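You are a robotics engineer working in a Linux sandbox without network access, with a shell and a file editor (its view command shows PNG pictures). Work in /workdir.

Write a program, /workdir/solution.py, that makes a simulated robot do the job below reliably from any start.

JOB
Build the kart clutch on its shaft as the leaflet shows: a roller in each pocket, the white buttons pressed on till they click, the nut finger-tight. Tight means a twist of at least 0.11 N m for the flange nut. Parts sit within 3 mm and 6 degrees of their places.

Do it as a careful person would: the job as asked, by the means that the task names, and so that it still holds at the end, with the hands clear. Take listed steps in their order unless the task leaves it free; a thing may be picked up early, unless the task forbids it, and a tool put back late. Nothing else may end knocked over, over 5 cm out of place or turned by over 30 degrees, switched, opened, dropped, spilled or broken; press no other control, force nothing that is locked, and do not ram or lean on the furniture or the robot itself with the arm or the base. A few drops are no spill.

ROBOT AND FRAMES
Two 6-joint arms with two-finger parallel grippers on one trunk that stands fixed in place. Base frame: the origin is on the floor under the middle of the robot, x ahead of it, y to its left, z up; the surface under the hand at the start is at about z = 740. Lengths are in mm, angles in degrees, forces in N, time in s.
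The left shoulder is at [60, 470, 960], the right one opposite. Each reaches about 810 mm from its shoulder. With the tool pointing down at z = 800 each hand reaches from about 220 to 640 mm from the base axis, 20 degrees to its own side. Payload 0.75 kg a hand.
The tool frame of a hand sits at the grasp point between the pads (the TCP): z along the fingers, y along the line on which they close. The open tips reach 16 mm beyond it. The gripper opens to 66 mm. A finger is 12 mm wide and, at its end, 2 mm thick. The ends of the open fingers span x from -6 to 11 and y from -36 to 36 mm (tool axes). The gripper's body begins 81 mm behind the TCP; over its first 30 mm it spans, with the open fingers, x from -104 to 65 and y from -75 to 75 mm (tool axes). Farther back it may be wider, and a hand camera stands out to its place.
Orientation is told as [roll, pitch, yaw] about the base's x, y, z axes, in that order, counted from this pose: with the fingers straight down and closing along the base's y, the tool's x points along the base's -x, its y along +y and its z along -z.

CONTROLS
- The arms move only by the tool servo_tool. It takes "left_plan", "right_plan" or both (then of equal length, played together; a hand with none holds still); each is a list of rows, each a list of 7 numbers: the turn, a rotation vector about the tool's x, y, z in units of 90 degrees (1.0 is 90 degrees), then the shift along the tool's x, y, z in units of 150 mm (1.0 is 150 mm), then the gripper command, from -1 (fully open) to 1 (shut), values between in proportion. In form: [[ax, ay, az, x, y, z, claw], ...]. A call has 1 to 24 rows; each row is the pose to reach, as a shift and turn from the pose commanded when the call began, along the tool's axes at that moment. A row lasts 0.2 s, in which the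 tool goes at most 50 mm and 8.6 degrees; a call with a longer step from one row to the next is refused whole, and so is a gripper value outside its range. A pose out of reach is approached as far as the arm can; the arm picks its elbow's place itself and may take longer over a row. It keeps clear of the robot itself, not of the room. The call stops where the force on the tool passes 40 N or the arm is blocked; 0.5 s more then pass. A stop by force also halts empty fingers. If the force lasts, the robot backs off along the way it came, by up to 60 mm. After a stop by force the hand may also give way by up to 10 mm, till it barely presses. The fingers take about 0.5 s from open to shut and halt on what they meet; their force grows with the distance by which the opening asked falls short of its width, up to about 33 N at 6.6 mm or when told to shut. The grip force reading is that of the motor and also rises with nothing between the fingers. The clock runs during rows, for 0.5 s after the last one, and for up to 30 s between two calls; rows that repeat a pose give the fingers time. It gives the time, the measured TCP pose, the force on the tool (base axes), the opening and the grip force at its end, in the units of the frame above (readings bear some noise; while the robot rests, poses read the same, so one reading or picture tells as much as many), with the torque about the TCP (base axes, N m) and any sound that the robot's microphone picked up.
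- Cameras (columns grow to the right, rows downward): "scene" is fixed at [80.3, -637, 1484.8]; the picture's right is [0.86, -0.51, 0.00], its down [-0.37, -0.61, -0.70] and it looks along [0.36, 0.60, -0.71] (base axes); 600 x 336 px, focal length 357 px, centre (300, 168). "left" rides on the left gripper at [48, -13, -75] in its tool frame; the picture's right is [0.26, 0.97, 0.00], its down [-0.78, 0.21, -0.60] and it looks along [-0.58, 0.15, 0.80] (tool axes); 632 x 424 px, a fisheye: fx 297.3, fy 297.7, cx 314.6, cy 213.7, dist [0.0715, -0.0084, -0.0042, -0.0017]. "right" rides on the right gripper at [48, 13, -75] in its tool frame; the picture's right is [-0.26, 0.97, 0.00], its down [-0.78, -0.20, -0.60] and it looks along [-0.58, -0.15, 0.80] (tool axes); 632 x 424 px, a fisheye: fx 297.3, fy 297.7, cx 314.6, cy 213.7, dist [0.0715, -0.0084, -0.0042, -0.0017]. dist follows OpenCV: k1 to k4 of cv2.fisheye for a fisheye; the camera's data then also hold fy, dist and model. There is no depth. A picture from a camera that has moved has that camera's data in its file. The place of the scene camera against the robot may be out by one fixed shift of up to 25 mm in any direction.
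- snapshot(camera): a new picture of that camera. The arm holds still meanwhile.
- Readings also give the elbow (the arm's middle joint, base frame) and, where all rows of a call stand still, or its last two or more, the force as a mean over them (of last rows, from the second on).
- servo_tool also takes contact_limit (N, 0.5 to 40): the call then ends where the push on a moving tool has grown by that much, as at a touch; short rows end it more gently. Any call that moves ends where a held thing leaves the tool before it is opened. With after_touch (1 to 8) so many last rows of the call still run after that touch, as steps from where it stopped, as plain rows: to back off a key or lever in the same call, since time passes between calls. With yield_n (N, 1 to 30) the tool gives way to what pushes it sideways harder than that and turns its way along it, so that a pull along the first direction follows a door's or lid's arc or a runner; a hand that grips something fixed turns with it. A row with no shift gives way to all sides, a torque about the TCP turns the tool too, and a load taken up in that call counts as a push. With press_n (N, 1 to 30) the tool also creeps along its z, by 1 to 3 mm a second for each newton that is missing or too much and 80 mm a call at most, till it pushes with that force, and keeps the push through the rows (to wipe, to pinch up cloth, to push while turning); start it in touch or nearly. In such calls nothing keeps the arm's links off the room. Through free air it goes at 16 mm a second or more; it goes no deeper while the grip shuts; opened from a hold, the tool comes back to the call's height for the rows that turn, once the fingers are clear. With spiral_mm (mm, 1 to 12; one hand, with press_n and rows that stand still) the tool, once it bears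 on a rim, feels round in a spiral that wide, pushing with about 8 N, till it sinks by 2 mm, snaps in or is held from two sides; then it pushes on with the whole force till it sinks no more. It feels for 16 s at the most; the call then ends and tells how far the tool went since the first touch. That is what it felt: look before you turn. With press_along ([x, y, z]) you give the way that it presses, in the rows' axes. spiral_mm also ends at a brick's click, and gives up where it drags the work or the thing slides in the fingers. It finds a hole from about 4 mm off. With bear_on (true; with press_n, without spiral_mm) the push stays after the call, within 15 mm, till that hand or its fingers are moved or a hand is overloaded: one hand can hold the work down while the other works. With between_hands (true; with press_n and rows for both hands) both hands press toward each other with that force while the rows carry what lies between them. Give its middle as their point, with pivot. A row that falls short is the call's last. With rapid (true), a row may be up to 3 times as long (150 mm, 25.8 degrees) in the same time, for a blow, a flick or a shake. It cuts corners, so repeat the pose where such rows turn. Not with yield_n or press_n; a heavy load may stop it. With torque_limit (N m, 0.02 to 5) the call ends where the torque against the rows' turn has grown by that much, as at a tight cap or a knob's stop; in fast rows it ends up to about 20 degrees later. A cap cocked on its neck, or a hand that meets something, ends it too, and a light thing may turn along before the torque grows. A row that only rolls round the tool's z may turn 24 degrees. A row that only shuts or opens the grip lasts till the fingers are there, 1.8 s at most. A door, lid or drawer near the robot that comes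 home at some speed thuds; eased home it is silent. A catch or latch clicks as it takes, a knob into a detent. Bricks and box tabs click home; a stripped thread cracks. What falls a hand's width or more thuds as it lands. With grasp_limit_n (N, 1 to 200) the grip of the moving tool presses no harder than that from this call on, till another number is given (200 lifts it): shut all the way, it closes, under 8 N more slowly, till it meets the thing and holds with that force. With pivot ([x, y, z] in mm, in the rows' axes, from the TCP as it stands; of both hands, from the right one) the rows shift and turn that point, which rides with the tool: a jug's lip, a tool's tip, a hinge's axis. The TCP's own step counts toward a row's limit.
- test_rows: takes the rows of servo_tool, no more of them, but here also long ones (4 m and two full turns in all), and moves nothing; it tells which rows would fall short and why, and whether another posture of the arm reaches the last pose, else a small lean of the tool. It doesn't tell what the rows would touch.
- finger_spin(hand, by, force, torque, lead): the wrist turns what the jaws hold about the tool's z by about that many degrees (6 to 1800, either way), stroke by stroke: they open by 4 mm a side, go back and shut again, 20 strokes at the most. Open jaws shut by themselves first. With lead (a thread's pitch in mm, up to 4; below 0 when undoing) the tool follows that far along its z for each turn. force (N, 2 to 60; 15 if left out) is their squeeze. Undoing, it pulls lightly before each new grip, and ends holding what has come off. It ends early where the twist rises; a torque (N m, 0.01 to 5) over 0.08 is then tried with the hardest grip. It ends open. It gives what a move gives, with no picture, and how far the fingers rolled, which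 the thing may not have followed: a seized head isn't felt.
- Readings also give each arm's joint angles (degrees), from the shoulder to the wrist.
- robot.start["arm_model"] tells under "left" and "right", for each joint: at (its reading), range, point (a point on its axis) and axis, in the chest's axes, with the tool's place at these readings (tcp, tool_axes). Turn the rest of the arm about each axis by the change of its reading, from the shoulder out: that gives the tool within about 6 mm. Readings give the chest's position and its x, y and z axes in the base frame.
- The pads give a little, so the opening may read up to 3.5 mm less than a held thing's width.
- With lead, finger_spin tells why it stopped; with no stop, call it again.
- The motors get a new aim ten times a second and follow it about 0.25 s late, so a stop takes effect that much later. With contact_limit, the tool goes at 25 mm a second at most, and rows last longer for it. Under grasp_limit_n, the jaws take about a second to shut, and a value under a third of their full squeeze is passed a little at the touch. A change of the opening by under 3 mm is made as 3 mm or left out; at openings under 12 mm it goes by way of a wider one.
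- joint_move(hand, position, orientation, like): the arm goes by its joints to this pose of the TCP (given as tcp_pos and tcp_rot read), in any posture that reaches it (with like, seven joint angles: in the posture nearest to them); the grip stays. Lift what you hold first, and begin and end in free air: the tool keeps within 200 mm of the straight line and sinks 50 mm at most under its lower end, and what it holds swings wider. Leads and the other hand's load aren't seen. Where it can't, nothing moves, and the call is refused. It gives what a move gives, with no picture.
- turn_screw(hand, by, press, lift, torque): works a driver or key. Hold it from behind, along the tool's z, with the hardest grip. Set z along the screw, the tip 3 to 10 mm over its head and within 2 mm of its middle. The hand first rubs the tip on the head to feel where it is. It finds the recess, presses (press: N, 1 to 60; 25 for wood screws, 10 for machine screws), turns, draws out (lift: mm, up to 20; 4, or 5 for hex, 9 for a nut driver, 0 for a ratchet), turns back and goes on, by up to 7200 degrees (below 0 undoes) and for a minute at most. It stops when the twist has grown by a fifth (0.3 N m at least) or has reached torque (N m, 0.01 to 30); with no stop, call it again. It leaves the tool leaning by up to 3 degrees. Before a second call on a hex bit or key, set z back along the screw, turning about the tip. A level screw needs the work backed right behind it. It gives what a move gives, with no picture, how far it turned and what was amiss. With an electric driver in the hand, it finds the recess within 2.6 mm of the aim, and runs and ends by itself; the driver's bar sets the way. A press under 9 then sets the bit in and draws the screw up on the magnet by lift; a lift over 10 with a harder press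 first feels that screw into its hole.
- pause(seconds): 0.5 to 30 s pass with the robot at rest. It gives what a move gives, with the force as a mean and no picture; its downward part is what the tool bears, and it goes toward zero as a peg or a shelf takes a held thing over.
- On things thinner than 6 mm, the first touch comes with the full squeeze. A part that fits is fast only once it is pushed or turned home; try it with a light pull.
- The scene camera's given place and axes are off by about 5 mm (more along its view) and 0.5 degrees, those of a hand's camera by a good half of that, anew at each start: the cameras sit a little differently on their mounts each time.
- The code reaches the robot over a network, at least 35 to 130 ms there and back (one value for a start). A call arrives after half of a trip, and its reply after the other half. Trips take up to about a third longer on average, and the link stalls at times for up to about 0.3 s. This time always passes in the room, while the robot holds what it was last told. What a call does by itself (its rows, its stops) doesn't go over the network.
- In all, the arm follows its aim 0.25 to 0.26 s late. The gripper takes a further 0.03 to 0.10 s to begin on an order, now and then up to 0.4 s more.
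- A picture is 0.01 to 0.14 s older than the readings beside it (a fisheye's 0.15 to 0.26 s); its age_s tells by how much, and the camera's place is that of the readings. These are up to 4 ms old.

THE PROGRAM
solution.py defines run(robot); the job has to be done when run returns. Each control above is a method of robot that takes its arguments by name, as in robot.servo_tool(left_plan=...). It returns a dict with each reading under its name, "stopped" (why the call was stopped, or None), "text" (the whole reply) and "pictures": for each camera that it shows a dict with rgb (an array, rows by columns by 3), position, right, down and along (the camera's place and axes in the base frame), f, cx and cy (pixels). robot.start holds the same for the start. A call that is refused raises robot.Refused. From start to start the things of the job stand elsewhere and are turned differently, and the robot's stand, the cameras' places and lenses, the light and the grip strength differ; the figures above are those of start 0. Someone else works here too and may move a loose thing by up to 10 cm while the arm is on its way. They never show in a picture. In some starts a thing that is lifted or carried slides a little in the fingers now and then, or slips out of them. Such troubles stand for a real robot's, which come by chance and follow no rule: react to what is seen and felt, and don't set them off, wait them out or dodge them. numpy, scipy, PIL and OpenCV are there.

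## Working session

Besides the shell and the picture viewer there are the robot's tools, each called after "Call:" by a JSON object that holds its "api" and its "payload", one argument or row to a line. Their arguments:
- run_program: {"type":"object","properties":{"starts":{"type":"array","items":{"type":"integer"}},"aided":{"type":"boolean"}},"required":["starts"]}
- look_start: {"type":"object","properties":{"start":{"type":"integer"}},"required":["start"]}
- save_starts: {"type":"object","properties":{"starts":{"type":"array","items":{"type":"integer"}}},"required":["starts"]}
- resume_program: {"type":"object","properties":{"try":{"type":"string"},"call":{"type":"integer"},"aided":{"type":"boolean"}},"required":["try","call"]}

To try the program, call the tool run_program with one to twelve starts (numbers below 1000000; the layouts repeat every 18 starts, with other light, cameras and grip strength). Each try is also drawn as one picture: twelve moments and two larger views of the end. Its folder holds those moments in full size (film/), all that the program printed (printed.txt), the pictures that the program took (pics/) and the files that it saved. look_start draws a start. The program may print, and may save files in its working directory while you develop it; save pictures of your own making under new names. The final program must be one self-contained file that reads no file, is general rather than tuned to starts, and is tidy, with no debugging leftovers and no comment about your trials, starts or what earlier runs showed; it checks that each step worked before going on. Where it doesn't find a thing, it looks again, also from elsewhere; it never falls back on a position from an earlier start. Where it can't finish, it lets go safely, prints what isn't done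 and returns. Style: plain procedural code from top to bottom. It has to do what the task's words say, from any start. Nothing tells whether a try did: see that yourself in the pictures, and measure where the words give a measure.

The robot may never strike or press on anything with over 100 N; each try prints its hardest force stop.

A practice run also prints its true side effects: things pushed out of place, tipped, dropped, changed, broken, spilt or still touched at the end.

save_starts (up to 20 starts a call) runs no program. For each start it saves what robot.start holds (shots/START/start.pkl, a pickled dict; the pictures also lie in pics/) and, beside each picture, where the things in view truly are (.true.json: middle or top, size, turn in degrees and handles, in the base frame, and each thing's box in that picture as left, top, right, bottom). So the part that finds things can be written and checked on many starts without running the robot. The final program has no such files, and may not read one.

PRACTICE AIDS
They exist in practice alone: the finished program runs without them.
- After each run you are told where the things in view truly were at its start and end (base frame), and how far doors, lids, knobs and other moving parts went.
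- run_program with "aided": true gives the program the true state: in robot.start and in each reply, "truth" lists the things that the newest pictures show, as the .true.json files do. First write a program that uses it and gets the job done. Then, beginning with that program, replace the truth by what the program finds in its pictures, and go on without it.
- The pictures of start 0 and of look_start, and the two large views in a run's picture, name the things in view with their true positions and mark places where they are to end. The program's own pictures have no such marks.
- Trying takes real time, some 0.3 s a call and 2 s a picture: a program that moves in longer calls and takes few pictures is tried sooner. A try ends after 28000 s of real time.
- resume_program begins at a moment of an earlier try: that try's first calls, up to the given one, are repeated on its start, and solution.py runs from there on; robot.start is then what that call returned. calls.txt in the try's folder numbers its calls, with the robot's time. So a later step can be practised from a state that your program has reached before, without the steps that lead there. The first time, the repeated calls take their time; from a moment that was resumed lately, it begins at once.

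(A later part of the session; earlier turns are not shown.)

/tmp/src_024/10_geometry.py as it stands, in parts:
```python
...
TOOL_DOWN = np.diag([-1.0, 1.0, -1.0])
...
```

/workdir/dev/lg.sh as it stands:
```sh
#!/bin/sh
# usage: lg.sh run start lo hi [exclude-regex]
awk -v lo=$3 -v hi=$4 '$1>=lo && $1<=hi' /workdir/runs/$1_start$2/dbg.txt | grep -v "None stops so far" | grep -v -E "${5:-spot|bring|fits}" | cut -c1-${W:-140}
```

Call:
{"api": "run_program", "payload": {
  "starts": [18,20,23,25,27,31,21,40,26,48],
  "aided": true
}}

```text
start 18: the program ran to its end; ended at 1869 s after 752 calls; force stops 0; side effects: none; picture: runs/026_start18/film.png
truly, at the start (base frame, mm): shaft spacer middle [565.0, 206.0, 745.0], turned 155.0 degrees; fixed sheave middle [253.0, -58.0, 769.0], turned -47.0 degrees; idler bushing middle [452.0, 67.0, 747.0], turned -117.0 degrees; sliding sheave middle [469.0, 318.0, 756.0], turned -55.0 degrees; roller weight middle [433.0, -200.0, 757.0], turned -7.0 degrees; roller weight middle [427.0, -241.0, 757.0], turned -7.0 degrees; roller weight middle [422.0, -283.0, 757.0], turned -7.0 degrees; roller weight middle [482.0, -206.0, 757.0], turned -7.0 degrees; roller weight middle [477.0, -248.0, 757.0], turned -7.0 degrees; roller weight middle [472.0, -289.0, 757.0], turned -7.0 degrees; ramp plate middle [237.0, -206.0, 748.0], turned 169.0 degrees; thick washer middle [446.0, -411.0, 742.0], turned 103.0 degrees; slide button middle [593.0, -258.0, 746.0], turned 70.0 degrees; slide button middle [585.0, -22.0, 746.0], turned 57.0 degrees; slide button middle [316.0, -399.0, 746.0], turned -26.0 degrees; flange nut middle [590.0, -80.0, 747.0], turned -24.0 degrees
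truly, at the end (base frame, mm): fixed sheave middle [445.0, -60.0, 809.0], turned -47.0 degrees; sliding sheave middle [445.0, -61.0, 822.0], turned -142.0 degrees; roller weight middle [450.0, -96.0, 827.0], turned -82.0 degrees; roller weight middle [478.0, -73.0, 827.0], turned -22.0 degrees; roller weight middle [418.0, -83.0, 827.0], turned 38.0 degrees; roller weight middle [472.0, -38.0, 827.0], turned -142.0 degrees; roller weight middle [440.0, -25.0, 827.0], turned -82.0 degrees; ramp plate middle [445.0, -60.0, 846.0], turned -22.0 degrees; thick washer middle [445.0, -60.0, 856.0], turned -39.0 degrees; slide button middle [487.0, -54.0, 839.0], turned 95.0 degrees; slide button middle [430.0, -100.0, 839.0], turned 139.0 degrees; slide button middle [419.0, -28.0, 839.0], turned 167.0 degrees; flange nut middle [445.0, -60.0, 866.0], turned -2.0 degrees; roller rest middle [451.0, -245.0, 746.0], turned -97.0 degrees
calibration: 3865 marks, misfit 0.35 mm
the clutch is built

start 20: the program ran to its end; ended at 1347 s after 609 calls; force stops 0; side effects: none; picture: runs/026_start20/film.png
truly, at the start (base frame, mm): shaft spacer middle [556.0, -149.0, 745.0], turned 25.0 degrees; fixed sheave middle [426.0, 90.0, 769.0], turned 82.0 degrees; idler bushing middle [490.0, -14.0, 747.0], turned 47.0 degrees; sliding sheave middle [435.0, 268.0, 756.0], turned 165.0 degrees; roller weight middle [405.0, -250.0, 757.0], turned 7.0 degrees; roller weight middle [410.0, -292.0, 757.0], turned 7.0 degrees; roller weight middle [415.0, -334.0, 757.0], turned 7.0 degrees; roller weight middle [455.0, -244.0, 757.0], turned 7.0 degrees; roller weight middle [460.0, -286.0, 757.0], turned 7.0 degrees; roller weight middle [464.0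, -328.0, 757.0], turned 7.0 degrees; ramp plate middle [299.0, -425.0, 748.0], turned -169.0 degrees; thick washer middle [587.0, -89.0, 742.0], turned 28.0 degrees; slide button middle [539.0, -229.0, 746.0], turned 59.0 degrees; slide button middle [521.0, -89.0, 746.0], turned -18.0 degrees; slide button middle [360.0, -73.0, 746.0], turned 83.0 degrees; flange nut middle [269.0, -214.0, 747.0], turned -142.0 degrees
truly, at the end (base frame, mm): fixed sheave middle [445.0, -110.0, 809.0], turned 99.0 degrees; idler bushing middle [495.0, 4.0, 757.0], turned -17.0 degrees; sliding sheave middle [435.0, 268.0, 756.0], turned 165.0 degrees; roller weight middle [405.0, -250.0, 757.0], turned 7.0 degrees; roller weight middle [410.0, -292.0, 757.0], turned 7.0 degrees; roller weight middle [415.0, -334.0, 757.0], turned 7.0 degrees; roller weight middle [268.0, -114.0, 749.0], turned -59.0 degrees; roller weight middle [459.0, -286.0, 757.0], turned 7.0 degrees; roller weight middle [464.0, -328.0, 757.0], turned 7.0 degrees; ramp plate middle [299.0, -425.0, 748.0], turned -169.0 degrees; thick washer middle [273.0, -42.0, 742.0], turned 118.0 degrees; slide button middle [539.0, -229.0, 746.0], turned 59.0 degrees; slide button middle [272.0, 36.0, 746.0], turned -19.0 degrees; slide button middle [360.0, -73.0, 746.0], turned 83.0 degrees; flange nut middle [269.0, -214.0, 747.0], turned -142.0 degrees; roller rest middle [435.0, -289.0, 746.0], turned -83.0 degrees
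calibration: 3022 marks, misfit 0.34 mm
setback: the idler slipped out of the fingers
setback: the idler is not where it was
setback: the idler is not where it was
no idler is to be seen
not done: idler, sliding sheave, roller, roller, roller, roller, roller, roller, button, button, button, ramp plate, washer, nut

start 23: the program ran to its end; ended at 1622 s after 695 calls; force stops 0; side effects: none; picture: runs/026_start23/film.png
truly, at the start (base frame, mm): shaft spacer middle [449.0, -14.0, 745.0], turned -79.0 degrees; fixed sheave middle [312.0, 64.0, 769.0], turned 73.0 degrees; idler bushing middle [557.0, -46.0, 747.0], turned 119.0 degrees; sliding sheave middle [462.0, 234.0, 756.0], turned -86.0 degrees; roller weight middle [469.0, -338.0, 757.0], turned 24.0 degrees; roller weight middle [486.0, -376.0, 757.0], turned 24.0 degrees; roller weight middle [503.0, -414.0, 757.0], turned 24.0 degrees; roller weight middle [515.0, -317.0, 757.0], turned 24.0 degrees; roller weight middle [532.0, -356.0, 757.0], turned 24.0 degrees; roller weight middle [549.0, -394.0, 757.0], turned 24.0 degrees; ramp plate middle [426.0, -579.0, 748.0], turned 147.0 degrees; thick washer middle [308.0, -238.0, 742.0], turned -34.0 degrees; slide button middle [394.0, -342.0, 746.0], turned -58.0 degrees; slide button middle [544.0, -569.0, 746.0], turned -101.0 degrees; slide button middle [612.0, -294.0, 746.0], turned 42.0 degrees; flange nut middle [574.0, -168.0, 747.0], turned -154.0 degrees
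truly, at the end (base frame, mm): fixed sheave middle [445.0, -159.0, 809.0], turned 75.0 degrees; sliding sheave middle [445.0, -159.0, 822.0], turned -128.0 degrees; roller weight middle [458.0, -192.0, 827.0], turned 112.0 degrees; roller weight middle [424.0, -185.0, 827.0], turned -128.0 degrees; ramp plate middle [445.0, -160.0, 846.0], turned 112.0 degrees; thick washer middle [445.0, -160.0, 856.0], turned -40.0 degrees; slide button middle [412.0, -133.0, 839.0], turned 146.0 degrees; slide button middle [484.0, -143.0, 839.0], turned -106.0 degrees; slide button middle [439.0, -201.0, 839.0], turned -68.0 degrees; flange nut middle [445.0, -160.0, 866.0], turned 157.0 degrees; roller rest middle [506.0, -367.0, 746.0], turned -67.0 degrees
calibration: 3291 marks, misfit 0.36 mm
setback: the sliding sheave slipped out of the fingers
setback: the sliding sheave slipped out of the fingers
the clutch is built

start 25: the program ran to its end; ended at 2067 s after 838 calls; force stops 0; side effects: none; picture: runs/026_start25/film.png
truly, at the start (base frame, mm): shaft spacer middle [378.0, 76.0, 745.0], turned -172.0 degrees; fixed sheave middle [369.0, 206.0, 769.0], turned 88.0 degrees; idler bushing middle [581.0, -18.0, 747.0], turned 144.0 degrees; sliding sheave middle [573.0, 359.0, 756.0], turned 68.0 degrees; roller weight middle [484.0, -205.0, 757.0], turned -11.0 degrees; roller weight middle [476.0, -246.0, 757.0], turned -11.0 degrees; roller weight middle [468.0, -287.0, 757.0], turned -11.0 degrees; roller weight middle [533.0, -214.0, 757.0], turned -11.0 degrees; roller weight middle [525.0, -255.0, 757.0], turned -11.0 degrees; roller weight middle [517.0, -297.0, 757.0], turned -11.0 degrees; ramp plate middle [475.0,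 -425.0, 748.0], turned -13.0 degrees; thick washer middle [250.0, -370.0, 742.0], turned 39.0 degrees; slide button middle [369.0, -111.0, 746.0], turned 160.0 degrees; slide button middle [187.0, -178.0, 746.0], turned 101.0 degrees; slide button middle [395.0, -311.0, 746.0], turned -97.0 degrees; flange nut middle [303.0, -15.0, 747.0], turned -103.0 degrees
truly, at the end (base frame, mm): fixed sheave middle [444.0, -60.0, 809.0], turned 135.0 degrees; sliding sheave middle [444.0, -59.0, 822.0], turned -56.0 degrees; roller weight middle [476.0, -57.0, 827.0], turned 4.0 degrees; roller weight middle [428.0, -92.0, 827.0], turned 64.0 degrees; roller weight middle [423.0, -30.0, 827.0], turned 124.0 degrees; roller weight middle [458.0, -30.0, 827.0], turned 64.0 degrees; roller weight middle [464.0, -89.0, 827.0], turned 124.0 degrees; ramp plate middle [445.0, -60.0, 846.0], turned -176.0 degrees; thick washer middle [445.0, -60.0, 856.0], turned -88.0 degrees; slide button middle [482.0, -78.0, 839.0], turned -69.0 degrees; slide button middle [441.0, -17.0, 839.0], turned -168.0 degrees; slide button middle [409.0, -83.0, 839.0], turned 175.0 degrees; flange nut middle [445.0, -60.0, 866.0], turned 53.0 degrees; roller rest middle [498.0, -251.0, 746.0], turned -101.0 degrees
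calibration: 3165 marks, misfit 0.28 mm
setback: the spacer is not where it was
setback: the fingers met something over the button
setback: the fingers met something over the button
setback: the button does not click
the clutch is built

start 27: the program ran to its end; ended at 1956 s after 781 calls; force stops 0; side effects: none; picture: runs/026_start27/film.png
truly, at the start (base frame, mm): shaft spacer middle [358.0, -119.0, 745.0], turned 158.0 degrees; fixed sheave middle [559.0, 152.0, 769.0], turned -106.0 degrees; idler bushing middle [623.0, -194.0, 747.0], turned 179.0 degrees; sliding sheave middle [362.0, 349.0, 756.0], turned 77.0 degrees; roller weight middle [470.0, -246.0, 757.0], turned -12.0 degrees; roller weight middle [461.0, -287.0, 757.0], turned -12.0 degrees; roller weight middle [452.0, -328.0, 757.0], turned -12.0 degrees; roller weight middle [519.0, -256.0, 757.0], turned -12.0 degrees; roller weight middle [510.0, -297.0, 757.0], turned -12.0 degrees; roller weight middle [501.0, -338.0, 757.0], turned -12.0 degrees; ramp plate middle [639.0, -382.0, 748.0], turned 129.0 degrees; thick washer middle [464.0, 53.0, 742.0], turned -8.0 degrees; slide button middle [614.0, -113.0, 746.0], turned -62.0 degrees; slide button middle [601.0, -64.0, 746.0], turned -29.0 degrees; slide button middle [325.0, -445.0, 746.0], turned 161.0 degrees; flange nut middle [463.0, -522.0, 747.0], turned -27.0 degrees
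truly, at the end (base frame, mm): fixed sheave middle [495.0, -110.0, 809.0], turned 177.0 degrees; sliding sheave middle [494.0, -109.0, 822.0], turned 119.0 degrees; roller weight middle [513.0, -79.0, 827.0], turned -121.0 degrees; roller weight middle [527.0, -109.0, 827.0], turned -1.0 degrees; roller weight middle [513.0, -140.0, 827.0], turned 119.0 degrees; roller weight middle [476.0, -140.0, 827.0], turned 60.0 degrees; roller weight middle [478.0, -81.0, 827.0], turned 119.0 degrees; roller weight middle [458.0, -109.0, 827.0], turned -1.0 degrees; ramp plate middle [495.0, -110.0, 846.0], turned 120.0 degrees; thick washer middle [494.0, -110.0, 856.0], turned 37.0 degrees; slide button middle [458.0, -88.0, 839.0], turned 120.0 degrees; slide button middle [494.0, -151.0, 839.0], turned -89.0 degrees; slide button middle [531.0, -89.0, 839.0], turned -79.0 degrees; flange nut middle [495.0, -110.0, 866.0], turned -12.0 degrees; roller rest middle [482.0, -292.0, 746.0], turned -103.0 degrees
calibration: 2944 marks, misfit 0.43 mm
the clutch is built

start 31: the program ran to its end; ended at 1698 s after 757 calls; force stops 0; side effects: none; picture: runs/026_start31/film.png
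truly, at the start (base frame, mm): shaft spacer middle [383.0, -50.0, 745.0], turned -70.0 degrees; fixed sheave middle [539.0, 327.0, 769.0], turned 23.0 degrees; idler bushing middle [366.0, 340.0, 747.0], turned -53.0 degrees; sliding sheave middle [412.0, 491.0, 756.0], turned 177.0 degrees; roller weight middle [474.0, -16.0, 757.0], turned -12.0 degrees; roller weight middle [465.0, -57.0, 757.0], turned -12.0 degrees; roller weight middle [456.0, -98.0, 757.0], turned -12.0 degrees; roller weight middle [522.0, -27.0, 757.0], turned -12.0 degrees; roller weight middle [513.0, -68.0, 757.0], turned -12.0 degrees; roller weight middle [504.0, -109.0, 757.0], turned -12.0 degrees; ramp plate middle [316.0, -269.0, 748.0], turned 56.0 degrees; thick washer middle [566.0, -183.0, 742.0], turned 30.0 degrees; slide button middle [413.0, -221.0, 746.0], turned -15.0 degrees; slide button middle [495.0, -172.0, 746.0], turned -52.0 degrees; slide button middle [594.0, 201.0, 746.0], turned -11.0 degrees; flange nut middle [566.0, 90.0, 747.0], turned 130.0 degrees
truly, at the end (base frame, mm): fixed sheave middle [445.0, 140.0, 809.0], turned 22.0 degrees; sliding sheave middle [445.0, 140.0, 822.0], turned 122.0 degrees; ramp plate middle [445.0, 140.0, 846.0], turned 1.0 degrees; thick washer middle [445.0, 139.0, 856.0], turned 12.0 degrees; slide button middle [408.0, 160.0, 839.0], turned -95.0 degrees; slide button middle [446.0, 98.0, 839.0], turned -91.0 degrees; slide button middle [481.0, 162.0, 839.0], turned 93.0 degrees; flange nut middle [273.0, 1.0, 747.0], turned -1.0 degrees
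calibration: 2865 marks, misfit 0.34 mm
setback: the idler is not where it was
setback: the button slipped out of the fingers
setback: the button does not click
setback: the washer hangs over its seat
setback: the grip on the washer missed
setback: the grip on the washer missed
setback: the grip on the washer missed
setback: the grip on the washer missed
setback: the grip on the washer missed
setback: the grip on the washer missed
not done: washer, nut

start 21: the program ran to its end; ended at 1822 s after 743 calls; force stops 0; side effects: none; picture: runs/026_start21/film.png
truly, at the start (base frame, mm): shaft spacer middle [365.0, 81.0, 745.0], turned 37.0 degrees; fixed sheave middle [506.0, 87.0, 769.0], turned 11.0 degrees; idler bushing middle [278.0, 166.0, 747.0], turned 137.0 degrees; sliding sheave middle [644.0, 225.0, 756.0], turned 97.0 degrees; roller weight middle [372.0, -226.0, 757.0], turned -4.0 degrees; roller weight middle [369.0, -268.0, 757.0], turned -4.0 degrees; roller weight middle [365.0, -310.0, 757.0], turned -4.0 degrees; roller weight middle [422.0, -230.0, 757.0], turned -4.0 degrees; roller weight middle [418.0, -272.0, 757.0], turned -4.0 degrees; roller weight middle [415.0, -314.0, 757.0], turned -4.0 degrees; ramp plate middle [498.0, -446.0, 748.0], turned -84.0 degrees; thick washer middle [340.0, -143.0, 742.0], turned 9.0 degrees; slide button middle [626.0, -76.0, 746.0], turned -150.0 degrees; slide button middle [362.0, -374.0, 746.0], turned 146.0 degrees; slide button middle [406.0, -477.0, 746.0], turned 28.0 degrees; flange nut middle [475.0, -9.0, 747.0], turned 72.0 degrees
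truly, at the end (base frame, mm): fixed sheave middle [494.0, -110.0, 809.0], turned 13.0 degrees; idler bushing middle [495.0, -110.0, 799.0], turned 138.0 degrees; sliding sheave middle [495.0, -110.0, 822.0], turned 109.0 degrees; roller weight middle [518.0, -83.0, 827.0], turned -131.0 degrees; roller weight middle [483.0, -76.0, 827.0], turned 109.0 degrees; roller weight middle [473.0, -137.0, 827.0], turned 49.0 degrees; ramp plate middle [495.0, -110.0, 846.0], turned -12.0 degrees; thick washer middle [496.0, -109.0, 856.0], turned 118.0 degrees; slide button middle [463.0, -83.0, 839.0], turned -161.0 degrees; slide button middle [487.0, -151.0, 839.0], turned -180.0 degrees; slide button middle [535.0, -96.0, 839.0], turned -88.0 degrees; flange nut middle [495.0, -110.0, 866.0], turned 19.0 degrees; roller rest middle [390.0, -270.0, 746.0], turned -94.0 degrees
calibration: 2612 marks, misfit 0.31 mm
the clutch is built

start 40: the program ran to its end; ended at 1746 s after 736 calls; force stops 0; side effects: none; picture: runs/026_start40/film.png
truly, at the start (base frame, mm): shaft spacer middle [439.0, 174.0, 745.0], turned 156.0 degrees; fixed sheave middle [253.0, -49.0, 769.0], turned 3.0 degrees; idler bushing middle [460.0, 104.0, 747.0], turned 147.0 degrees; sliding sheave middle [487.0, 340.0, 756.0], turned -64.0 degrees; roller weight middle [444.0, -197.0, 757.0], turned -27.0 degrees; roller weight middle [424.0, -234.0, 757.0], turned -27.0 degrees; roller weight middle [405.0, -272.0, 757.0], turned -27.0 degrees; roller weight middle [488.0, -220.0, 757.0], turned -27.0 degrees; roller weight middle [469.0, -257.0, 757.0], turned -27.0 degrees; roller weight middle [450.0, -295.0, 757.0], turned -27.0 degrees; ramp plate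 middle [453.0, -532.0, 748.0], turned -35.0 degrees; thick washer middle [255.0, -284.0, 742.0], turned -98.0 degrees; slide button middle [296.0, -156.0, 746.0], turned -17.0 degrees; slide button middle [383.0, -429.0, 746.0], turned 174.0 degrees; slide button middle [581.0, -296.0, 746.0], turned -174.0 degrees; flange nut middle [605.0, -65.0, 747.0], turned 165.0 degrees
truly, at the end (base frame, mm): fixed sheave middle [445.0, -60.0, 809.0], turned 3.0 degrees; sliding sheave middle [446.0, -60.0, 822.0], turned -172.0 degrees; roller weight middle [482.0, -54.0, 827.0], turned -172.0 degrees; roller weight middle [424.0, -31.0, 827.0], turned 128.0 degrees; roller weight middle [411.0, -64.0, 827.0], turned 8.0 degrees; roller weight middle [433.0, -90.0, 827.0], turned -112.0 degrees; roller weight middle [468.0, -88.0, 827.0], turned 128.0 degrees; ramp plate middle [445.0, -60.0, 846.0], turned -52.0 degrees; thick washer middle [444.0, -60.0, 856.0], turned 30.0 degrees; slide button middle [485.0, -75.0, 839.0], turned -72.0 degrees; slide button middle [440.0, -18.0, 839.0], turned -164.0 degrees; slide button middle [413.0, -86.0, 839.0], turned 79.0 degrees; flange nut middle [445.0, -60.0, 866.0], turned 114.0 degrees; roller rest middle [447.0, -246.0, 746.0], turned -117.0 degrees
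calibration: 3520 marks, misfit 0.33 mm
the clutch is built

start 26: the program ran to its end; ended at 2343 s after 1004 calls; force stops 0; side effects: none; picture: runs/026_start26/film.png
truly, at the start (base frame, mm): shaft spacer middle [562.0, 82.0, 745.0], turned -149.0 degrees; fixed sheave middle [694.0, 325.0, 769.0], turned -28.0 degrees; idler bushing middle [624.0, -152.0, 747.0], turned -122.0 degrees; sliding sheave middle [279.0, 292.0, 756.0], turned -178.0 degrees; roller weight middle [484.0, -179.0, 757.0], turned -3.0 degrees; roller weight middle [482.0, -221.0, 757.0], turned -3.0 degrees; roller weight middle [480.0, -263.0, 757.0], turned -3.0 degrees; roller weight middle [534.0, -182.0, 757.0], turned -3.0 degrees; roller weight middle [532.0, -224.0, 757.0], turned -3.0 degrees; roller weight middle [530.0, -266.0, 757.0], turned -3.0 degrees; ramp plate middle [563.0, -433.0, 748.0], turned -155.0 degrees; thick washer middle [360.0, -334.0, 742.0], turned 41.0 degrees; slide button middle [388.0, -220.0, 746.0], turned -128.0 degrees; slide button middle [408.0, -287.0, 746.0], turned 155.0 degrees; slide button middle [689.0, -253.0, 746.0], turned 68.0 degrees; flange nut middle [395.0, -82.0, 747.0], turned -104.0 degrees
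truly, at the end (base frame, mm): fixed sheave middle [495.0, -61.0, 809.0], turned -104.0 degrees; sliding sheave middle [495.0, -61.0, 822.0], turned 173.0 degrees; roller weight middle [473.0, -90.0, 827.0], turned 53.0 degrees; roller weight middle [461.0, -56.0, 827.0], turned 173.0 degrees; roller weight middle [508.0, -94.0, 827.0], turned -67.0 degrees; ramp plate middle [495.0, -60.0, 846.0], turned 173.0 degrees; thick washer middle [495.0, -59.0, 856.0], turned -25.0 degrees; slide button middle [500.0, -19.0, 839.0], turned 103.0 degrees; slide button middle [528.0, -86.0, 839.0], turned -98.0 degrees; slide button middle [456.0, -77.0, 839.0], turned 171.0 degrees; flange nut middle [495.0, -60.0, 866.0], turned -128.0 degrees; roller rest middle [503.0, -224.0, 746.0], turned -93.0 degrees
calibration: 3195 marks, misfit 0.26 mm
setback: the nut does not sit on the thread
setback: the nut slipped out of the fingers
no nut is to be seen
not done: nut

start 48: the program ran to its end; ended at 2275 s after 944 calls; force stops 0; side effects: none; picture: runs/026_start48/film.png
truly, at the start (base frame, mm): shaft spacer middle [276.0, -2.0, 745.0], turned -177.0 degrees; fixed sheave middle [573.0, 338.0, 769.0], turned -117.0 degrees; idler bushing middle [522.0, 205.0, 747.0], turned 26.0 degrees; sliding sheave middle [380.0, 209.0, 756.0], turned -52.0 degrees; roller weight middle [473.0, -68.0, 757.0], turned -29.0 degrees; roller weight middle [453.0, -105.0, 757.0], turned -29.0 degrees; roller weight middle [433.0, -141.0, 757.0], turned -29.0 degrees; roller weight middle [517.0, -92.0, 757.0], turned -29.0 degrees; roller weight middle [497.0, -129.0, 757.0], turned -29.0 degrees; roller weight middle [477.0, -165.0, 757.0],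 turned -29.0 degrees; ramp plate middle [649.0, -257.0, 748.0], turned 121.0 degrees; thick washer middle [498.0, -238.0, 742.0], turned -13.0 degrees; slide button middle [353.0, 85.0, 746.0], turned -98.0 degrees; slide button middle [302.0, -75.0, 746.0], turned 81.0 degrees; flange nut middle [585.0, 165.0, 747.0], turned 128.0 degrees; roller rest middle [475.0, -117.0, 746.0], turned -119.0 degrees
truly, at the end (base frame, mm): fixed sheave middle [495.0, 90.0, 809.0], turned -137.0 degrees; sliding sheave middle [495.0, 90.0, 822.0], turned 45.0 degrees; roller weight middle [471.0, 67.0, 827.0], turned 45.0 degrees; roller weight middle [502.0, 58.0, 827.0], turned 105.0 degrees; ramp plate middle [495.0, 90.0, 846.0], turned 164.0 degrees; thick washer middle [496.0, 91.0, 856.0], turned -59.0 degrees; slide button middle [454.0, 79.0, 839.0], turned -161.0 degrees; slide button middle [524.0, 60.0, 839.0], turned -99.0 degrees; slide button middle [506.0, 130.0, 839.0], turned -180.0 degrees; flange nut middle [495.0, 90.0, 866.0], turned 151.0 degrees
calibration: 3760 marks, misfit 0.27 mm
setback: the fixed sheave is not where it was
setback: the nut slipped out of the fingers
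no nut is to be seen
not done: nut
```

```bash
cd /workdir; for s in 26 48; do n=$(grep -n '== nut' runs/026_start$s/dbg.txt | head -1 | cut -d: -f1); echo "--- $s"; tail -n +$n runs/026_start$s/dbg.txt | grep -v -E 'spot|fits' | cut -c1-150 | head -75; done
```

```text
--- 26
608 == nut right 2.33 True 53/10 67/10
611 sight nut [-0.   1.7  0. ] 7.29 0.58 0.65
613 bring 1 [-0.5 -0.3 -1.2]
614 down [ 1.7 -0.2  0.9] [0.6 0.4 1.5]
615 gripped [ 2.3 -0.6  0.9] 18.00
617 in hand [-0.2 -0.1  0. ] 0.54
620 regrip 0 [-0.3 -0.1 -0. ] [-0.3 -0.1 -0. ] -10.74 [53. 54. 62.]
622 bring 2 [ 0.1  0.2 -0. ]
623 sink 10.01 8.01 [-2.5 -2.4 -6.1] [0.8 0.4 1.1]
624 sink 6.11 5.50 [-3.7 -2.7 -4.8] [-2.6 -2.   3.1]
625 sink 4.79 5.50 [-3.4 -2.8 -4.8] [1.4 0.7 5.6]
628 nut on [5.4 3.1 0.8] [7.7 6.3 0.1]
628 SETBACK the nut does not sit on the thread
635 sink 15.64 13.00 [ 0.7 -0.1 -2.3] [-1.3 -1.3  0.9]
636 sink 2.33 5.50 [ 0.5 -0.1 -0.4] [-2.1 -3.   7.8]
636 put down [ 0.5 -0.1  0.1]
639 == nut right 3.30 True 150/19 37/19
642 sight nut [ 0.4 -0.1  0. ] 1.60 0.60 0.30
645 bring 2 [-0.4  0.7  0.7]
646 down [0.3 0.1 0. ] [-1.1 -0.6  1.1]
647 gripped [ 1.4  0.5 -0.3] 18.00
649 in hand [ 1.1 -0.   0. ] 0.59
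653 regrip 0 [-0.3  0.1 -0. ] [-0.3  0.1 -0. ] -4.48 [51. 52. 55.]
658 bring 5 [-0.   0.1 -1.1]
659 sink 11.11 9.11 [ 0.4  0.1 -3.7] [-0.7 -1.2  6.6]
660 sink 3.71 5.50 [ 0.3 -0.  -3.8] [-6.7 -6.2  5.9]
663 nut on [-0.1  0.4 -0.6] [2.8 2.6 1.8]
664 stroke [-0.4  0.5 -0. ] [-4.7 -6.1 -0.1] [-0.06, 0.15, 0.09] 18.00
667 bring 1 [-0.1 -0.3 -0.4]
669 stroke [-1.   0.8 -0.4] [-4.5 -6.6  1.7] [0.0, -0.04, 0.11] 18.10
673 bring 2 [-0.5  0.  -0.7]
675 stroke [-1.2  1.  -0.6] [-7.5 -9.2  5.2] [0.09, -0.06, 0.08] 18.00
677 bring 0 [0.3 0.7 1. ]
679 stroke [-0.4  0.4  0.7] [-6.5 -7.6  4.1] [0.05, -0.1, 0.06] 18.00
681 bring 0 [ 0.9 -0.6  0.8]
683 stroke [-0.5  0.5  0.7] [-5.9 -7.1  3.3] [0.02, -0.07, 0.09] 18.10
685 bring 0 [ 0.5  0.2 -0.8]
687 stroke [-0.2  0.3 -0.7] [-6.9 -8.   5.1] [0.0, -0.02, 0.07] 18.00
690 bring 1 [ 0.1  0.6 -0.7]
692 stroke [-0.4  0.5 -0.4] [-5.7 -6.9  4.4] [-0.18, 0.15, 0.04] 18.00
695 bring 1 [-0.  -0.4 -0.8]
697 stroke [-1.   0.7 -0.6] [-5.2 -6.1  5.4] [-0.11, 0.08, 0.1] 18.10
701 bring 2 [ 0.4  0.2 -0.1]
703 stroke [-0.4  0.5  0.2] [-5.2 -6.5  4.4] [-0.12, 0.09, 0.09] 18.00
705 bring 0 [ 0.5 -0.4 -0. ]
707 stroke [-0.7  0.5  0. ] [-7.4 -8.6  4.3] [0.08, 0.06, 0.05] 18.00
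710 bring 1 [-0.2 -0.3 -0. ]
712 stroke [-0.9  0.7  0.1] [-6.  -7.1  4.5] [0.05, 0.02, 0.08] 18.10
714 bring 0 [ 0.3 -0.6 -1.2]
716 stroke [-0.8  0.5 -0.4] [-6.5 -7.4  4. ] [0.04, -0.1, 0.08] 18.00
719 bring 1 [-0.1 -0.2 -0.3]
721 stroke [-0.8  0.7 -0.4] [-4.7 -5.6  3.2] [0.02, 0.06, 0.09] 18.00
730 bring 6 [-1.  -1.4 -3.4]
732 stroke [-2.1  1.3 -3.2] [-3.2 -4.9  1.1] [0.0, -0.01, 0.12] 18.10
738 bring 4 [-0.3 -0.7  0.8]
740 stroke [-1.2  0.8  0.8] [-6.  -7.3  1.9] [0.0, -0.05, 0.07] 18.00
743 bring 1 [-0.6 -1.1  0.4]
745 stroke [-1.5  1.   0.5] [-4.5 -6.   0.3] [0.09, 0.0, 0.08] 18.10
748 bring 1 [ 0.1  0.  -0.3]
750 stroke [-0.7  0.4 -0. ] [-5.9 -7.2  2.9] [-0.07, 0.22, 0.08] 18.10
753 bring 1 [-0.   0.3 -0.3]
755 stroke [-0.6  0.5 -0.3] [-7.4 -8.3  2.4] [0.05, -0.17, 0.07] 18.00
760 bring 3 [0.2 0.1 0.4]
762 stroke [-0.7  0.4  0.7] [-7.  -8.1  0.6] [0.03, 0.02, 0.09] 18.00
765 bring 1 [-0.1  0.4  0.1]
767 stroke [-0.6  0.4  0.3] [-5.6 -7.6  0. ] [0.03, 0.07, 0.07] 18.10
772 bring 3 [ 0.1 -1.5  0.2]
774 stroke [-1.2  0.8  0.2] [-3.8 -5.6  0.2] [-0.05, 0.1, 0.08] 18.00
780 bring 4 [ 0.8 -0.4  0. ]
782 stroke [-0.3  0.4  0.1] [-6.7 -7.7  2. ] [0.08, 0.02, 0.04] 18.00
785 bring 1 [-0.2  1.   0.2]
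787 stroke [-0.5  0.4  0.4] [-3.7 -5.5  1.3] [-0.15, 0.19, 0.09] 18.10
792 bring 3 [0.6 0.6 0.3]
794 stroke [0.2 0.1 0.2] [-5.3 -6.6  4.5] [0.08, -0.07, 0.19] 18.00
802 bring 6 [1.  1.  1.2]
--- 48
609 == nut left 3.28 True -82/20 -45/20
615 sight nut [-0.3  1.9  0. ] 2.24 0.53 0.98
616 bring 0 [-0.4 -0.3 -0.8]
618 down [-0.4 -0.8  0.3] [ 0.3  0.1 -2.2]
619 gripped [-0.1 -1.3  0.4] 17.90
621 in hand [0.6 0.1 0. ] 0.56
624 regrip 0 [ 0.2  0.2 -0. ] [ 0.2  0.2 -0. ] -4.48 [50. 55. 57.]
628 bring 4 [-0.4  0.8  0.9]
629 sink 9.13 7.13 [-0.8  0.4 -4.1] [ 0.1 -0.3  3.7]
630 sink 4.15 5.50 [-1.   0.5 -4.1] [-1.6  1.8  9.3]
633 nut on [ 0.4 -0.1  0.3] [-1.7  1.7 -0.4]
634 stroke [-0.3  1.1  0.3] [-5.6  3.   0. ] [-0.06, -0.06, 0.08] 17.90
638 bring 2 [ 0.  -0.4  0.8]
640 stroke [-0.5  0.6  1. ] [-6.6  4.   0.1] [-0.11, -0.16, 0.08] 17.90
643 bring 1 [ 0.7 -0.5  0.8]
645 stroke [-0.5 -0.2  0.9] [-4.8  2.8 -0.2] [0.06, 0.08, 0.08] 17.90
647 bring 0 [-0.   0.7 -0.8]
649 stroke [-0.2  1.1 -0.5] [-6.1  3.3  0.1] [-0.01, -0.05, 0.07] 17.90
651 bring 0 [-0.3 -0.4  0.7]
653 stroke [-0.2  0.7  0.9] [-6.4  3.6  0. ] [-0.1, -0.17, 0.08] 17.90
655 bring 0 [-0.4 -0.  -0.4]
657 stroke [-0.4  0.6 -0.1] [-5.8  3.2  0.1] [0.09, 0.0, 0.08] 17.90
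659 bring 0 [0.1 0.2 1.1]
661 stroke [-0.4  0.6  1.1] [-5.5  3.   0.1] [0.09, 0.02, 0.1] 17.90
664 bring 1 [ 0.8 -0.7  0.2]
666 stroke [-0.7 -0.4  0.5] [-7.   4.5 -0.1] [0.11, 0.06, 0.06] 17.90
669 bring 1 [ 0.  -0.4  0.7]
671 stroke [-0.4  0.4  1. ] [-8.4  5.8  0.3] [-0.03, -0.17, 0.07] 17.90
673 bring 0 [-0.5  0.5 -0.7]
675 stroke [-0.1  1.3 -0.3] [-7.5  4.9 -0.1] [-0.06, -0.17, 0.08] 17.90
678 bring 1 [-0.3  0.1 -0. ]
680 stroke [-0.3  0.9  0.3] [-8.   5.2  0.2] [0.09, -0.06, 0.07] 17.90
684 bring 2 [-0.6 -0.2  0.1]
686 stroke [-0.4  0.4  0.4] [-6.6  4.  -0.1] [-0.05, -0.22, 0.09] 17.90
690 bring 2 [ 0.8  0.5 -1.1]
692 stroke [-0.7 -0.1 -0.8] [-7.7  5.4  0.7] [0.11, 0.02, 0.07] 17.90
694 bring 0 [-0.1  0.6 -0.9]
696 stroke [-0.2  0.5 -0.5] [-6.8  4.4  0.6] [-0.01, 0.01, 0.05] 17.90
700 bring 2 [-0.3 -0.9  0.4]
702 stroke [-0.6  0.   0.7] [-6.8  4.7  0.7] [-0.06, -0.09, 0.07] 17.90
704 bring 0 [ 1.1 -0.3  1. ]
706 stroke [-0.6 -0.3  1.4] [-6.8  4.3  0.1] [-0.07, -0.12, 0.07] 17.90
708 bring 0 [-0.1  0.3  0.6]
710 stroke [-0.3  0.7  0.7] [-6.   3.4  0. ] [-0.06, -0.04, 0.08] 17.90
712 bring 0 [ 0.2  0.8 -0.2]
714 stroke [-0.4  0.7  0.4] [-7.7  4.7  0.6] [-0.05, -0.1, 0.06] 17.90
716 bring 0 [ 0.9 -0.5  0.6]
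718 stroke [-0.7 -0.4  0.6] [-6.4  4.1 -0.1] [-0.04, -0.06, 0.11] 17.90
720 bring 0 [-0.  -0.2 -0.3]
722 stroke [-0.6  0.6  0. ] [-7.6  4.8  0.8] [-0.01, -0.08, 0.05] 17.90
724 bring 0 [ 0.7 -0.3  0.3]
726 stroke [-0.6 -0.1  0.5] [-6.6  4.2 -0. ] [-0.06, -0.14, 0.06] 17.90
728 bring 0 [0.8 0.5 0.5]
730 stroke [-0.5  0.2  0.8] [-6.6  4.2  0. ] [-0.07, -0.12, 0.07] 17.90
733 bring 1 [-0.7  0.7 -0.2]
735 stroke [-0.2  1.3  0. ] [-5.4  2.9  0.2] [0.11, 0.05, 0.08] 18.10
739 bring 2 [-0.  -0.1  0.6]
741 stroke [-0.3  0.5  1. ] [-6.8  3.7 -0.2] [-0.19, -0.16, 0.19] 17.90
744 bring 1 [ 0.2 -0.7  0.1]
746   !! servo_tool stopped in row 6 (left hand): the torque grew by the amount asked; the commanded pose is now the measured one stopped in row 6 (le
746 halt 15.60 18.20 [0.1, 0.05, -0.07]
747   !! servo_tool stopped in row 8 (left hand): the held thing left the tool; the commanded pose is now the measured one stopped in row 8 (left hand
747 SETBACK the nut slipped out of the fingers
```

```bash
cd /workdir; dev/lg.sh 026 26 802 830 | cut -c1-200; python3 - <<'E'
import pickle
for s,lo,hi in ((48,744,749),(26,803,812)):
    L=pickle.load(open('/workdir/runs/026_start%d/log.pkl'%s,'rb')); h='left' if s==48 else 'right'
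    for n,k,kw,r,aim,load in L:
        if lo<=n<=hi: print(s,n,k,len(kw.get(h+'_plan',[])),r[h+'_tcp_pos'],r[h+'_tcp_rot'],r[h+'_width'],r[h+'_grip_force'],r[h+'_ft_torque'],r['stopped'])
E
for r in 025 026; do for f in runs/${r}_*/dbg.txt; do echo $f $(grep -E ' halt ' $f | awk '{printf "%s/%s ",$3,$4}'); done; done | grep '/.*/.*/'
```

```text
804   !! servo_tool stopped in row 5 (right hand): the torque grew by the amount asked; the commanded pose is now the measured one stopped i
804 halt 15.70 18.30 [0.07, 0.0, 0.0]
805   !! servo_tool stopped in row 3 (right hand): the torque grew by the amount asked; the commanded pose is now the measured one stopped i
805 halt 17.39 18.50 [-0.06, 0.0, -0.01]
806   !! servo_tool stopped in row 10 (right hand): the held thing left the tool; the commanded pose is now the measured one stopped in row 
806 SETBACK the nut slipped out of the fingers
48 744 servo_tool 9 [490.0, 92.5, 883.1] [0.6, -21.2, -47.7] 29.0 0.0 [0.02, 0.07, 0.0] None
48 745 servo_tool 5 [490.0, 92.1, 883.2] [0.6, -21.3, -47.5] 18.1 32.8 [0.01, 0.15, -0.03] None
48 746 servo_tool 19 [492.1, 93.2, 882.6] [0.1, -20.8, -62.8] 18.2 33.0 [0.1, 0.05, -0.07] stopped in row 6 (left hand): the torque grew by the amount asked; the commanded pose is now the measured one
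48 747 servo_tool 16 [499.2, 94.7, 897.3] [2.8, -21.6, -97.7] 0.0 25.6 [-0.05, -0.03, -0.01] stopped in row 8 (left hand): the held thing left the tool; the commanded pose is now the measured one
48 748 servo_tool 2 [500.0, 93.9, 903.6] [3.4, -21.9, -97.7] 0.0 25.6 [-0.04, -0.04, -0.04] None
48 749 servo_tool 9 [501.1, 92.7, 910.6] [4.1, -22.5, -97.7] 0.0 26.1 [0.01, 0.0, -0.01] None
26 803 servo_tool 5 [494.4, -68.9, 878.8] [2.4, -16.4, 30.9] 18.1 33.5 [-0.32, 0.1, -0.02] None
26 804 servo_tool 19 [494.1, -68.4, 878.0] [0.9, -17.6, 16.1] 18.3 32.9 [0.07, 0.0, 0.0] stopped in row 5 (right hand): the torque grew by the amount asked; the commanded pose is now the measured one
26 805 servo_tool 16 [492.9, -68.6, 877.7] [0.6, -17.2, 14.5] 18.5 33.2 [-0.06, 0.0, -0.01] stopped in row 3 (right hand): the torque grew by the amount asked; the commanded pose is now the measured one
26 806 servo_tool 16 [495.0, -58.0, 896.7] [2.4, -18.6, -24.5] 0.0 25.5 [0.09, -0.04, 0.0] stopped in row 10 (right hand): the held thing left the tool; the commanded pose is now the measured one
26 807 servo_tool 0 [495.1, -58.0, 896.8] [2.4, -18.6, -24.5] 0.0 25.2 [0.02, 0.0, 0.0] None
26 808 servo_tool 0 [495.1, -57.9, 896.9] [2.4, -18.6, -24.5] 0.0 25.8 [0.01, 0.04, 0.01] None
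26 809 servo_tool 2 [497.4, -55.8, 904.0] [3.5, -19.0, -24.8] 0.0 25.5 [0.06, -0.03, 0.03] None
26 810 servo_tool 9 [499.9, -53.4, 912.2] [4.8, -19.4, -25.1] 0.0 26.1 [0.01, 0.05, -0.06] None
26 811 joint_move 0 [500.4, -52.7, 912.6] [5.1, -19.5, -25.2] 0.0 25.5 [0.05, -0.04, 0.06] None
26 812 servo_tool 21 [456.1, -69.6, 941.5] [1.6, -8.1, 28.6] 65.7 0.2 [-0.04, -0.02, -0.04] None
runs/025_start30/dbg.txt 18.30/18.20 20.83/18.40 21.08/18.40
runs/025_start33/dbg.txt 13.89/18.00 16.51/18.40 16.88/18.40 17.26/18.40
runs/025_start35/dbg.txt 3.74/18.40 4.60/18.40 5.13/18.40
runs/025_start37/dbg.txt 15.08/18.20 15.75/18.20 16.31/18.30
runs/026_start18/dbg.txt 13.83/18.40 15.11/18.40 16.24/18.40
runs/026_start21/dbg.txt 13.78/18.00 14.81/18.40 15.80/18.40
runs/026_start23/dbg.txt 19.10/18.20 20.18/18.20 20.89/18.20
runs/026_start25/dbg.txt 17.16/18.40 18.80/18.40 19.24/18.40
runs/026_start26/dbg.txt 15.70/18.30 17.39/18.50
runs/026_start27/dbg.txt 16.36/18.30 17.26/18.30 18.04/18.30
runs/026_start40/dbg.txt 16.26/18.20 16.77/18.20 17.72/18.20
runs/026_start48/dbg.txt 15.60/18.20
```

```bash
cd /workdir; cat > /tmp/t.py <<'E'
exec(open('/workdir/dev/lib.py').read())
np.set_printoptions(precision=1)
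for d in sorted(glob.glob('runs/02[456]_*')):
    try: L=pickle.load(open(d+'/log.pkl','rb'))
    except: continue
    for i,(n,k,kw,r,aim,load) in enumerate(L[:-3]):
        if r['stopped'] and k=='servo_tool':
            h='left' if 'left_plan' in kw else 'right'
            nx=[x for x in L[i+1:i+5] if h+'_plan' in x[2]]
            if not nx: continue
            nx=nx[0]; P=np.array(nx[2][h+'_plan'])
            if 'torque_limit' in nx[2] and not 'left the' in str(nx[3]['stopped']): continue
            R=Rotation.from_euler('xyz',r[h+'_tcp_rot'],degrees=True).as_matrix()@TOOL_DOWN
            print(d[5:],n,r['stopped'][30:52],len(P),'cmd',R@P[-1,3:6]*150,'moved',np.array(nx[3][h+'_tcp_pos'])-r[h+'_tcp_pos'],'F',r[h+'_contact_force'][2],nx[3][h+'_contact_force'][2])
E
python3 /tmp/t.py | tr -s ' ' | cut -c1-150
```

```text
024_start10 181 the held thing left t 2 cmd [ 2.7 4.3 12.2] moved [0.7 2.2 3.4] F 0.3 -1.6
024_start10 861 the torque grew by th 2 cmd [ 3.3 1.8 15.3] moved [0. 0. 0.1] F -0.1 -5.3
024_start14 801 the torque grew by th 2 cmd [ 1.9 1.7 13.2] moved [-0.2 0.1 0.1] F 4.3 -5.9
024_start16 177 the held thing left t 2 cmd [ 3.8 -3.4 13.5] moved [ 1.7 -0.6 1. ] F -0.3 -2.1
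024_start16 615 the force on the tool 10 cmd [4.5 0.1 4.2] moved [0.3 0.1 0.1] F 2.2 -0.7
024_start16 721 the torque grew by th 2 cmd [-0.5 -0.3 2.2] moved [0. 0. 0.] F 0.4 -0.6
024_start19 678 the torque grew by th 2 cmd [ 2.6 0.9 13.3] moved [0. 0. 0.] F 1.6 -2.8
024_start6 754 the torque grew by the 2 cmd [ 0.9 -3.1 16.3] moved [-0.1 -0.2 0.2] F 0.2 -5.1
024_start8 160 the held thing left t 2 cmd [ 4.4 2.8 15.4] moved [0.8 0.5 1.1] F -2.4 -1.9
025_start21 380 the force on the tool 11 cmd [ 1.2 0.8 -7.5] moved [ 0.4 -0.3 0. ] F 0.2 31.5
025_start30 720 the torque grew by the 2 cmd [ 4.6 -4.7 17.8] moved [-0.1 0. 0.2] F 1.8 -9.5
025_start33 562 the force on the tool 6 cmd [ 6.4 4.7 24.8] moved [2.2 1.4 6.6] F 3.9 -3.3
025_start33 923 the torque grew by th 2 cmd [0.8 1.1 6.5] moved [0. 0. 0.1] F -0.9 -4.0
025_start35 383 : the force on the too 2 cmd [-4.3 2.9 -5.3] moved [ 0.3 0.5 -0.2] F 6.0 27.0
025_start35 389 the force on the tool 2 cmd [-4.3 2.5 -5.3] moved [ 0.5 0.6 -0.3] F 3.8 22.8
025_start35 395 the force on the tool 2 cmd [-4.4 2.7 -5.3] moved [ 0.3 0.3 -0.2] F 6.1 28.2
025_start35 401 : the force on the too 2 cmd [-4.3 2.6 -5.2] moved [ 0.4 0.4 -0.1] F 6.5 28.5
025_start35 407 the force on the tool 2 cmd [-4.3 2.7 -5.2] moved [ 0.4 0.5 -0.1] F 4.8 27.5
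025_start35 414 the force on the tool 11 cmd [ -3.2 0.4 -15.2] moved [ 0.2 0.2 -0.1] F 6.5 6.3
025_start35 415 the force on the tool 11 cmd [ -3.2 0.4 -15. ] moved [0.3 0.3 0. ] F 6.3 6.1
025_start35 416 the force on the tool 2 cmd [-0.6 2.9 -3.2] moved [ 1.2 0.8 -0.2] F 6.1 18.6
025_start35 887 the torque grew by th 2 cmd [ 3.1 2. 16.6] moved [-0.1 -0.1 0.1] F 1.9 -7.4
025_start37 732 the torque grew by th 2 cmd [ 3.4 3.4 16.3] moved [-0.2 0. 0.1] F -0.1 -11.9
026_start18 742 the torque grew by th 2 cmd [ 3.1 2. 15.7] moved [0. 0. 0.2] F 0.3 -4.6
026_start20 192 the held thing left th 2 cmd [ 3. -3.1 17.6] moved [ 0.3 -0.6 1.4] F -0.3 -2.9
026_start21 734 the torque grew by th 2 cmd [ 4. 3.9 16.6] moved [0. 0.3 0. ] F 3.6 -7.6
026_start23 199 the held thing left t 2 cmd [ 1.2 3.2 10.3] moved [0.3 0.6 0.7] F -2.2 -2.6
026_start23 222 the held thing left t 2 cmd [3.3 4.3 9.8] moved [1.2 0.7 0.1] F -3.6 -1.8
026_start23 686 the torque grew by th 2 cmd [ 4.1 3. 13.6] moved [-0.3 -0.2 -0.1] F 0.6 -9.9
026_start25 828 the torque grew by th 2 cmd [ 2. 2.3 16.2] moved [ 0. 0.1 -0.1] F -0.6 -5.5
026_start26 805 the torque grew by th 16 cmd [ 2.1 10.7 14.3] moved [ 2.1 10.6 19. ] F 4.4 -0.9
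026_start26 806 : the held thing left 2 cmd [ 2.1 4.9 20. ] moved [2.4 2.2 7.3] F -0.9 -1.2
026_start27 772 the torque grew by th 2 cmd [ 0.6 1.9 14.4] moved [-0.1 0.1 0. ] F 0.5 -3.8
026_start31 497 the held thing left t 2 cmd [ 3.5 -1.6 8.9] moved [ 0.7 -0.8 1.6] F 2.1 -1.5
026_start40 726 the torque grew by th 2 cmd [ 5.5 2.5 18.9] moved [-0.1 0. 0.1] F 0.6 -14.5
026_start48 746 the torque grew by the 16 cmd [ 8.6 -1. 12.5] moved [ 7.1 1.5 14.7] F 4.5 -0.6
026_start48 747 the held thing left th 2 cmd [ 2.1 -2.6 18.6] moved [ 0.8 -0.8 6.3] F -0.6 -2.4
```

```bash
cd /workdir; n=$(grep -n '== washer' runs/026_start31/dbg.txt | tail -7 | head -1 | cut -d: -f1); tail -n +$n runs/026_start31/dbg.txt | grep -v -E 'spot|fits' | cut -c1-150 | head -32; grep -h 'on shaft' runs/02[56]_*/dbg.txt | grep -E 'washer|nut' | cut -c1-100
```

```text
642 == washer right 1.51 True 75/45 47/45
646 sight washer [-0.8 -0.9  0. ] 0.00 0.63 1.00
649 bring 2 [-0.5  0.5 -1.4]
651 down [-0.  -0.6 -0.9] [-0.1 -1.   3. ]
652 gripped [-0.2 -1.4 -1.5] 30.00
654 in hand [ 3.5 -0.   0. ] 0.53
658 regrip 0 [-0.  -0.1 -0. ] [-0.  -0.1 -0. ] -0.98 [61. 61. 62.]
664 bring 6 [-0.9 -0.7 -2.1]
665 sink 20.06 10.06 [ -1.8  -1.  -14.1] [-3.4 -5.7  0.2]
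666 sink 14.11 5.50 [ -1.6  -1.5 -14.3] [-1.2 -1.7  0.6]
667 sink 14.33 5.50 [ -1.8   0.4 -11.2] [-4.5 -8.2  0.6]
668 sink 11.24 5.50 [-1.  -0.7 -6.5] [-4.6 -8.2 -0. ]
669 sink 6.45 8.45 [-1.2 -0.9 -2.8] [-3.8 -6.5  0.4]
670 sink 2.77 5.50 [-1.5 -1.1 -0.5] [-0.6 -0.6  0.7]
676 on shaft washer [ 0.2 -0.3  4.6] 0.54 [74. 74. 40.]
676 SETBACK the washer hangs over its seat
680 == washer left 0.00 True -27/0 2/0
685 sight washer [-0.9 -0.1  0. ] 0.00 0.59 1.00
687 bring 1 [ 0.1 -0.6  2. ]
690 down [-0.2 -0.5  0.8] [-3.   2.5  0.6]
691 gripped [-0.7 -0.4 -0.4] 11.30
692 SETBACK the grip on the washer missed
696 == washer left 0.00 True 2/0 32/0
699 sight washer [0.1 0.  0. ] 0.00 0.63 1.00
700 bring 0 [0.5 0.  0.3]
701 down [-0.3 -0.2 -0.1] [-1.8  1.5  0.7]
702 gripped [-0.2 -0.2 -0.1] 11.30
703 SETBACK the grip on the washer missed
707 == washer left 0.00 True 32/0 62/0
710 sight washer [-0.6 -0.   0. ] 0.00 0.59 1.00
711 bring 0 [ 0.2 -0.5  0.5]
713 down [ 1.3 -0.9  0. ] [ 1.2 -0.7 -1.5]
580 on shaft washer [-0.1 -0.1 -0.9] 0.52 [72. 62. 35.]
727 on shaft nut [-0.1 -0.4  0.7] 0.53 [71. 69.]
756 on shaft washer [0.1 0.  0.3] 0.60 [80. 78. 37.]
930 on shaft nut [-0.2  0.1 -0.1] 0.61 [79. 70.]
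717 on shaft washer [-0.2  0.1 -0. ] 0.53 [73. 67. 28.]
894 on shaft nut [ 0.2 -0.1  0.3] 0.63 [82. 80.]
577 on shaft washer [ 0.   0.3 -0.5] 0.66 [86. 80. 35.]
739 on shaft nut [-0.  -0.1  1. ] 0.53 [71. 70.]
592 on shaft washer [-0.1  0.   0.3] 0.54 [74. 72. 41.]
749 on shaft nut [ 0.2 -0.1  1.6] 0.53 [73. 72.]
592 on shaft washer [-0.1  0.6 -1.3] 0.49 [69. 63. 28.]
741 on shaft nut [-0.2 -0.1 -0.9] 0.59 [79. 68.]
584 on shaft washer [ 0.1 -0.  -0.3] 0.61 [81. 77. 35.]
693 on shaft nut [0.  0.3 0.8] 0.51 [70. 68.]
657 on shaft washer [ 0.   0.4 -0.7] 0.48 [68. 67. 36.]
835 on shaft nut [-0.2 -0.2  0.1] 0.50 [69. 67.]
608 on shaft washer [ 0.  -0.2 -0.3] 0.58 [78. 76. 33.]
600 on shaft washer [-0.4 -0.1 -0.9] 0.49 [69. 65. 24.]
779 on shaft nut [-0.3 -0.6  0.2] 0.52 [72. 68.]
676 on shaft washer [ 0.2 -0.3  4.6] 0.54 [74. 74. 40.]
541 on shaft washer [-1.2  0.  -0.5] 0.66 [86. 78. 42.]
733 on shaft nut [0.  0.1 1.2] 0.52 [72. 72.]
609 on shaft washer [ 0.6 -0.6 -0.6] 0.59 [79. 52. 32.]
```

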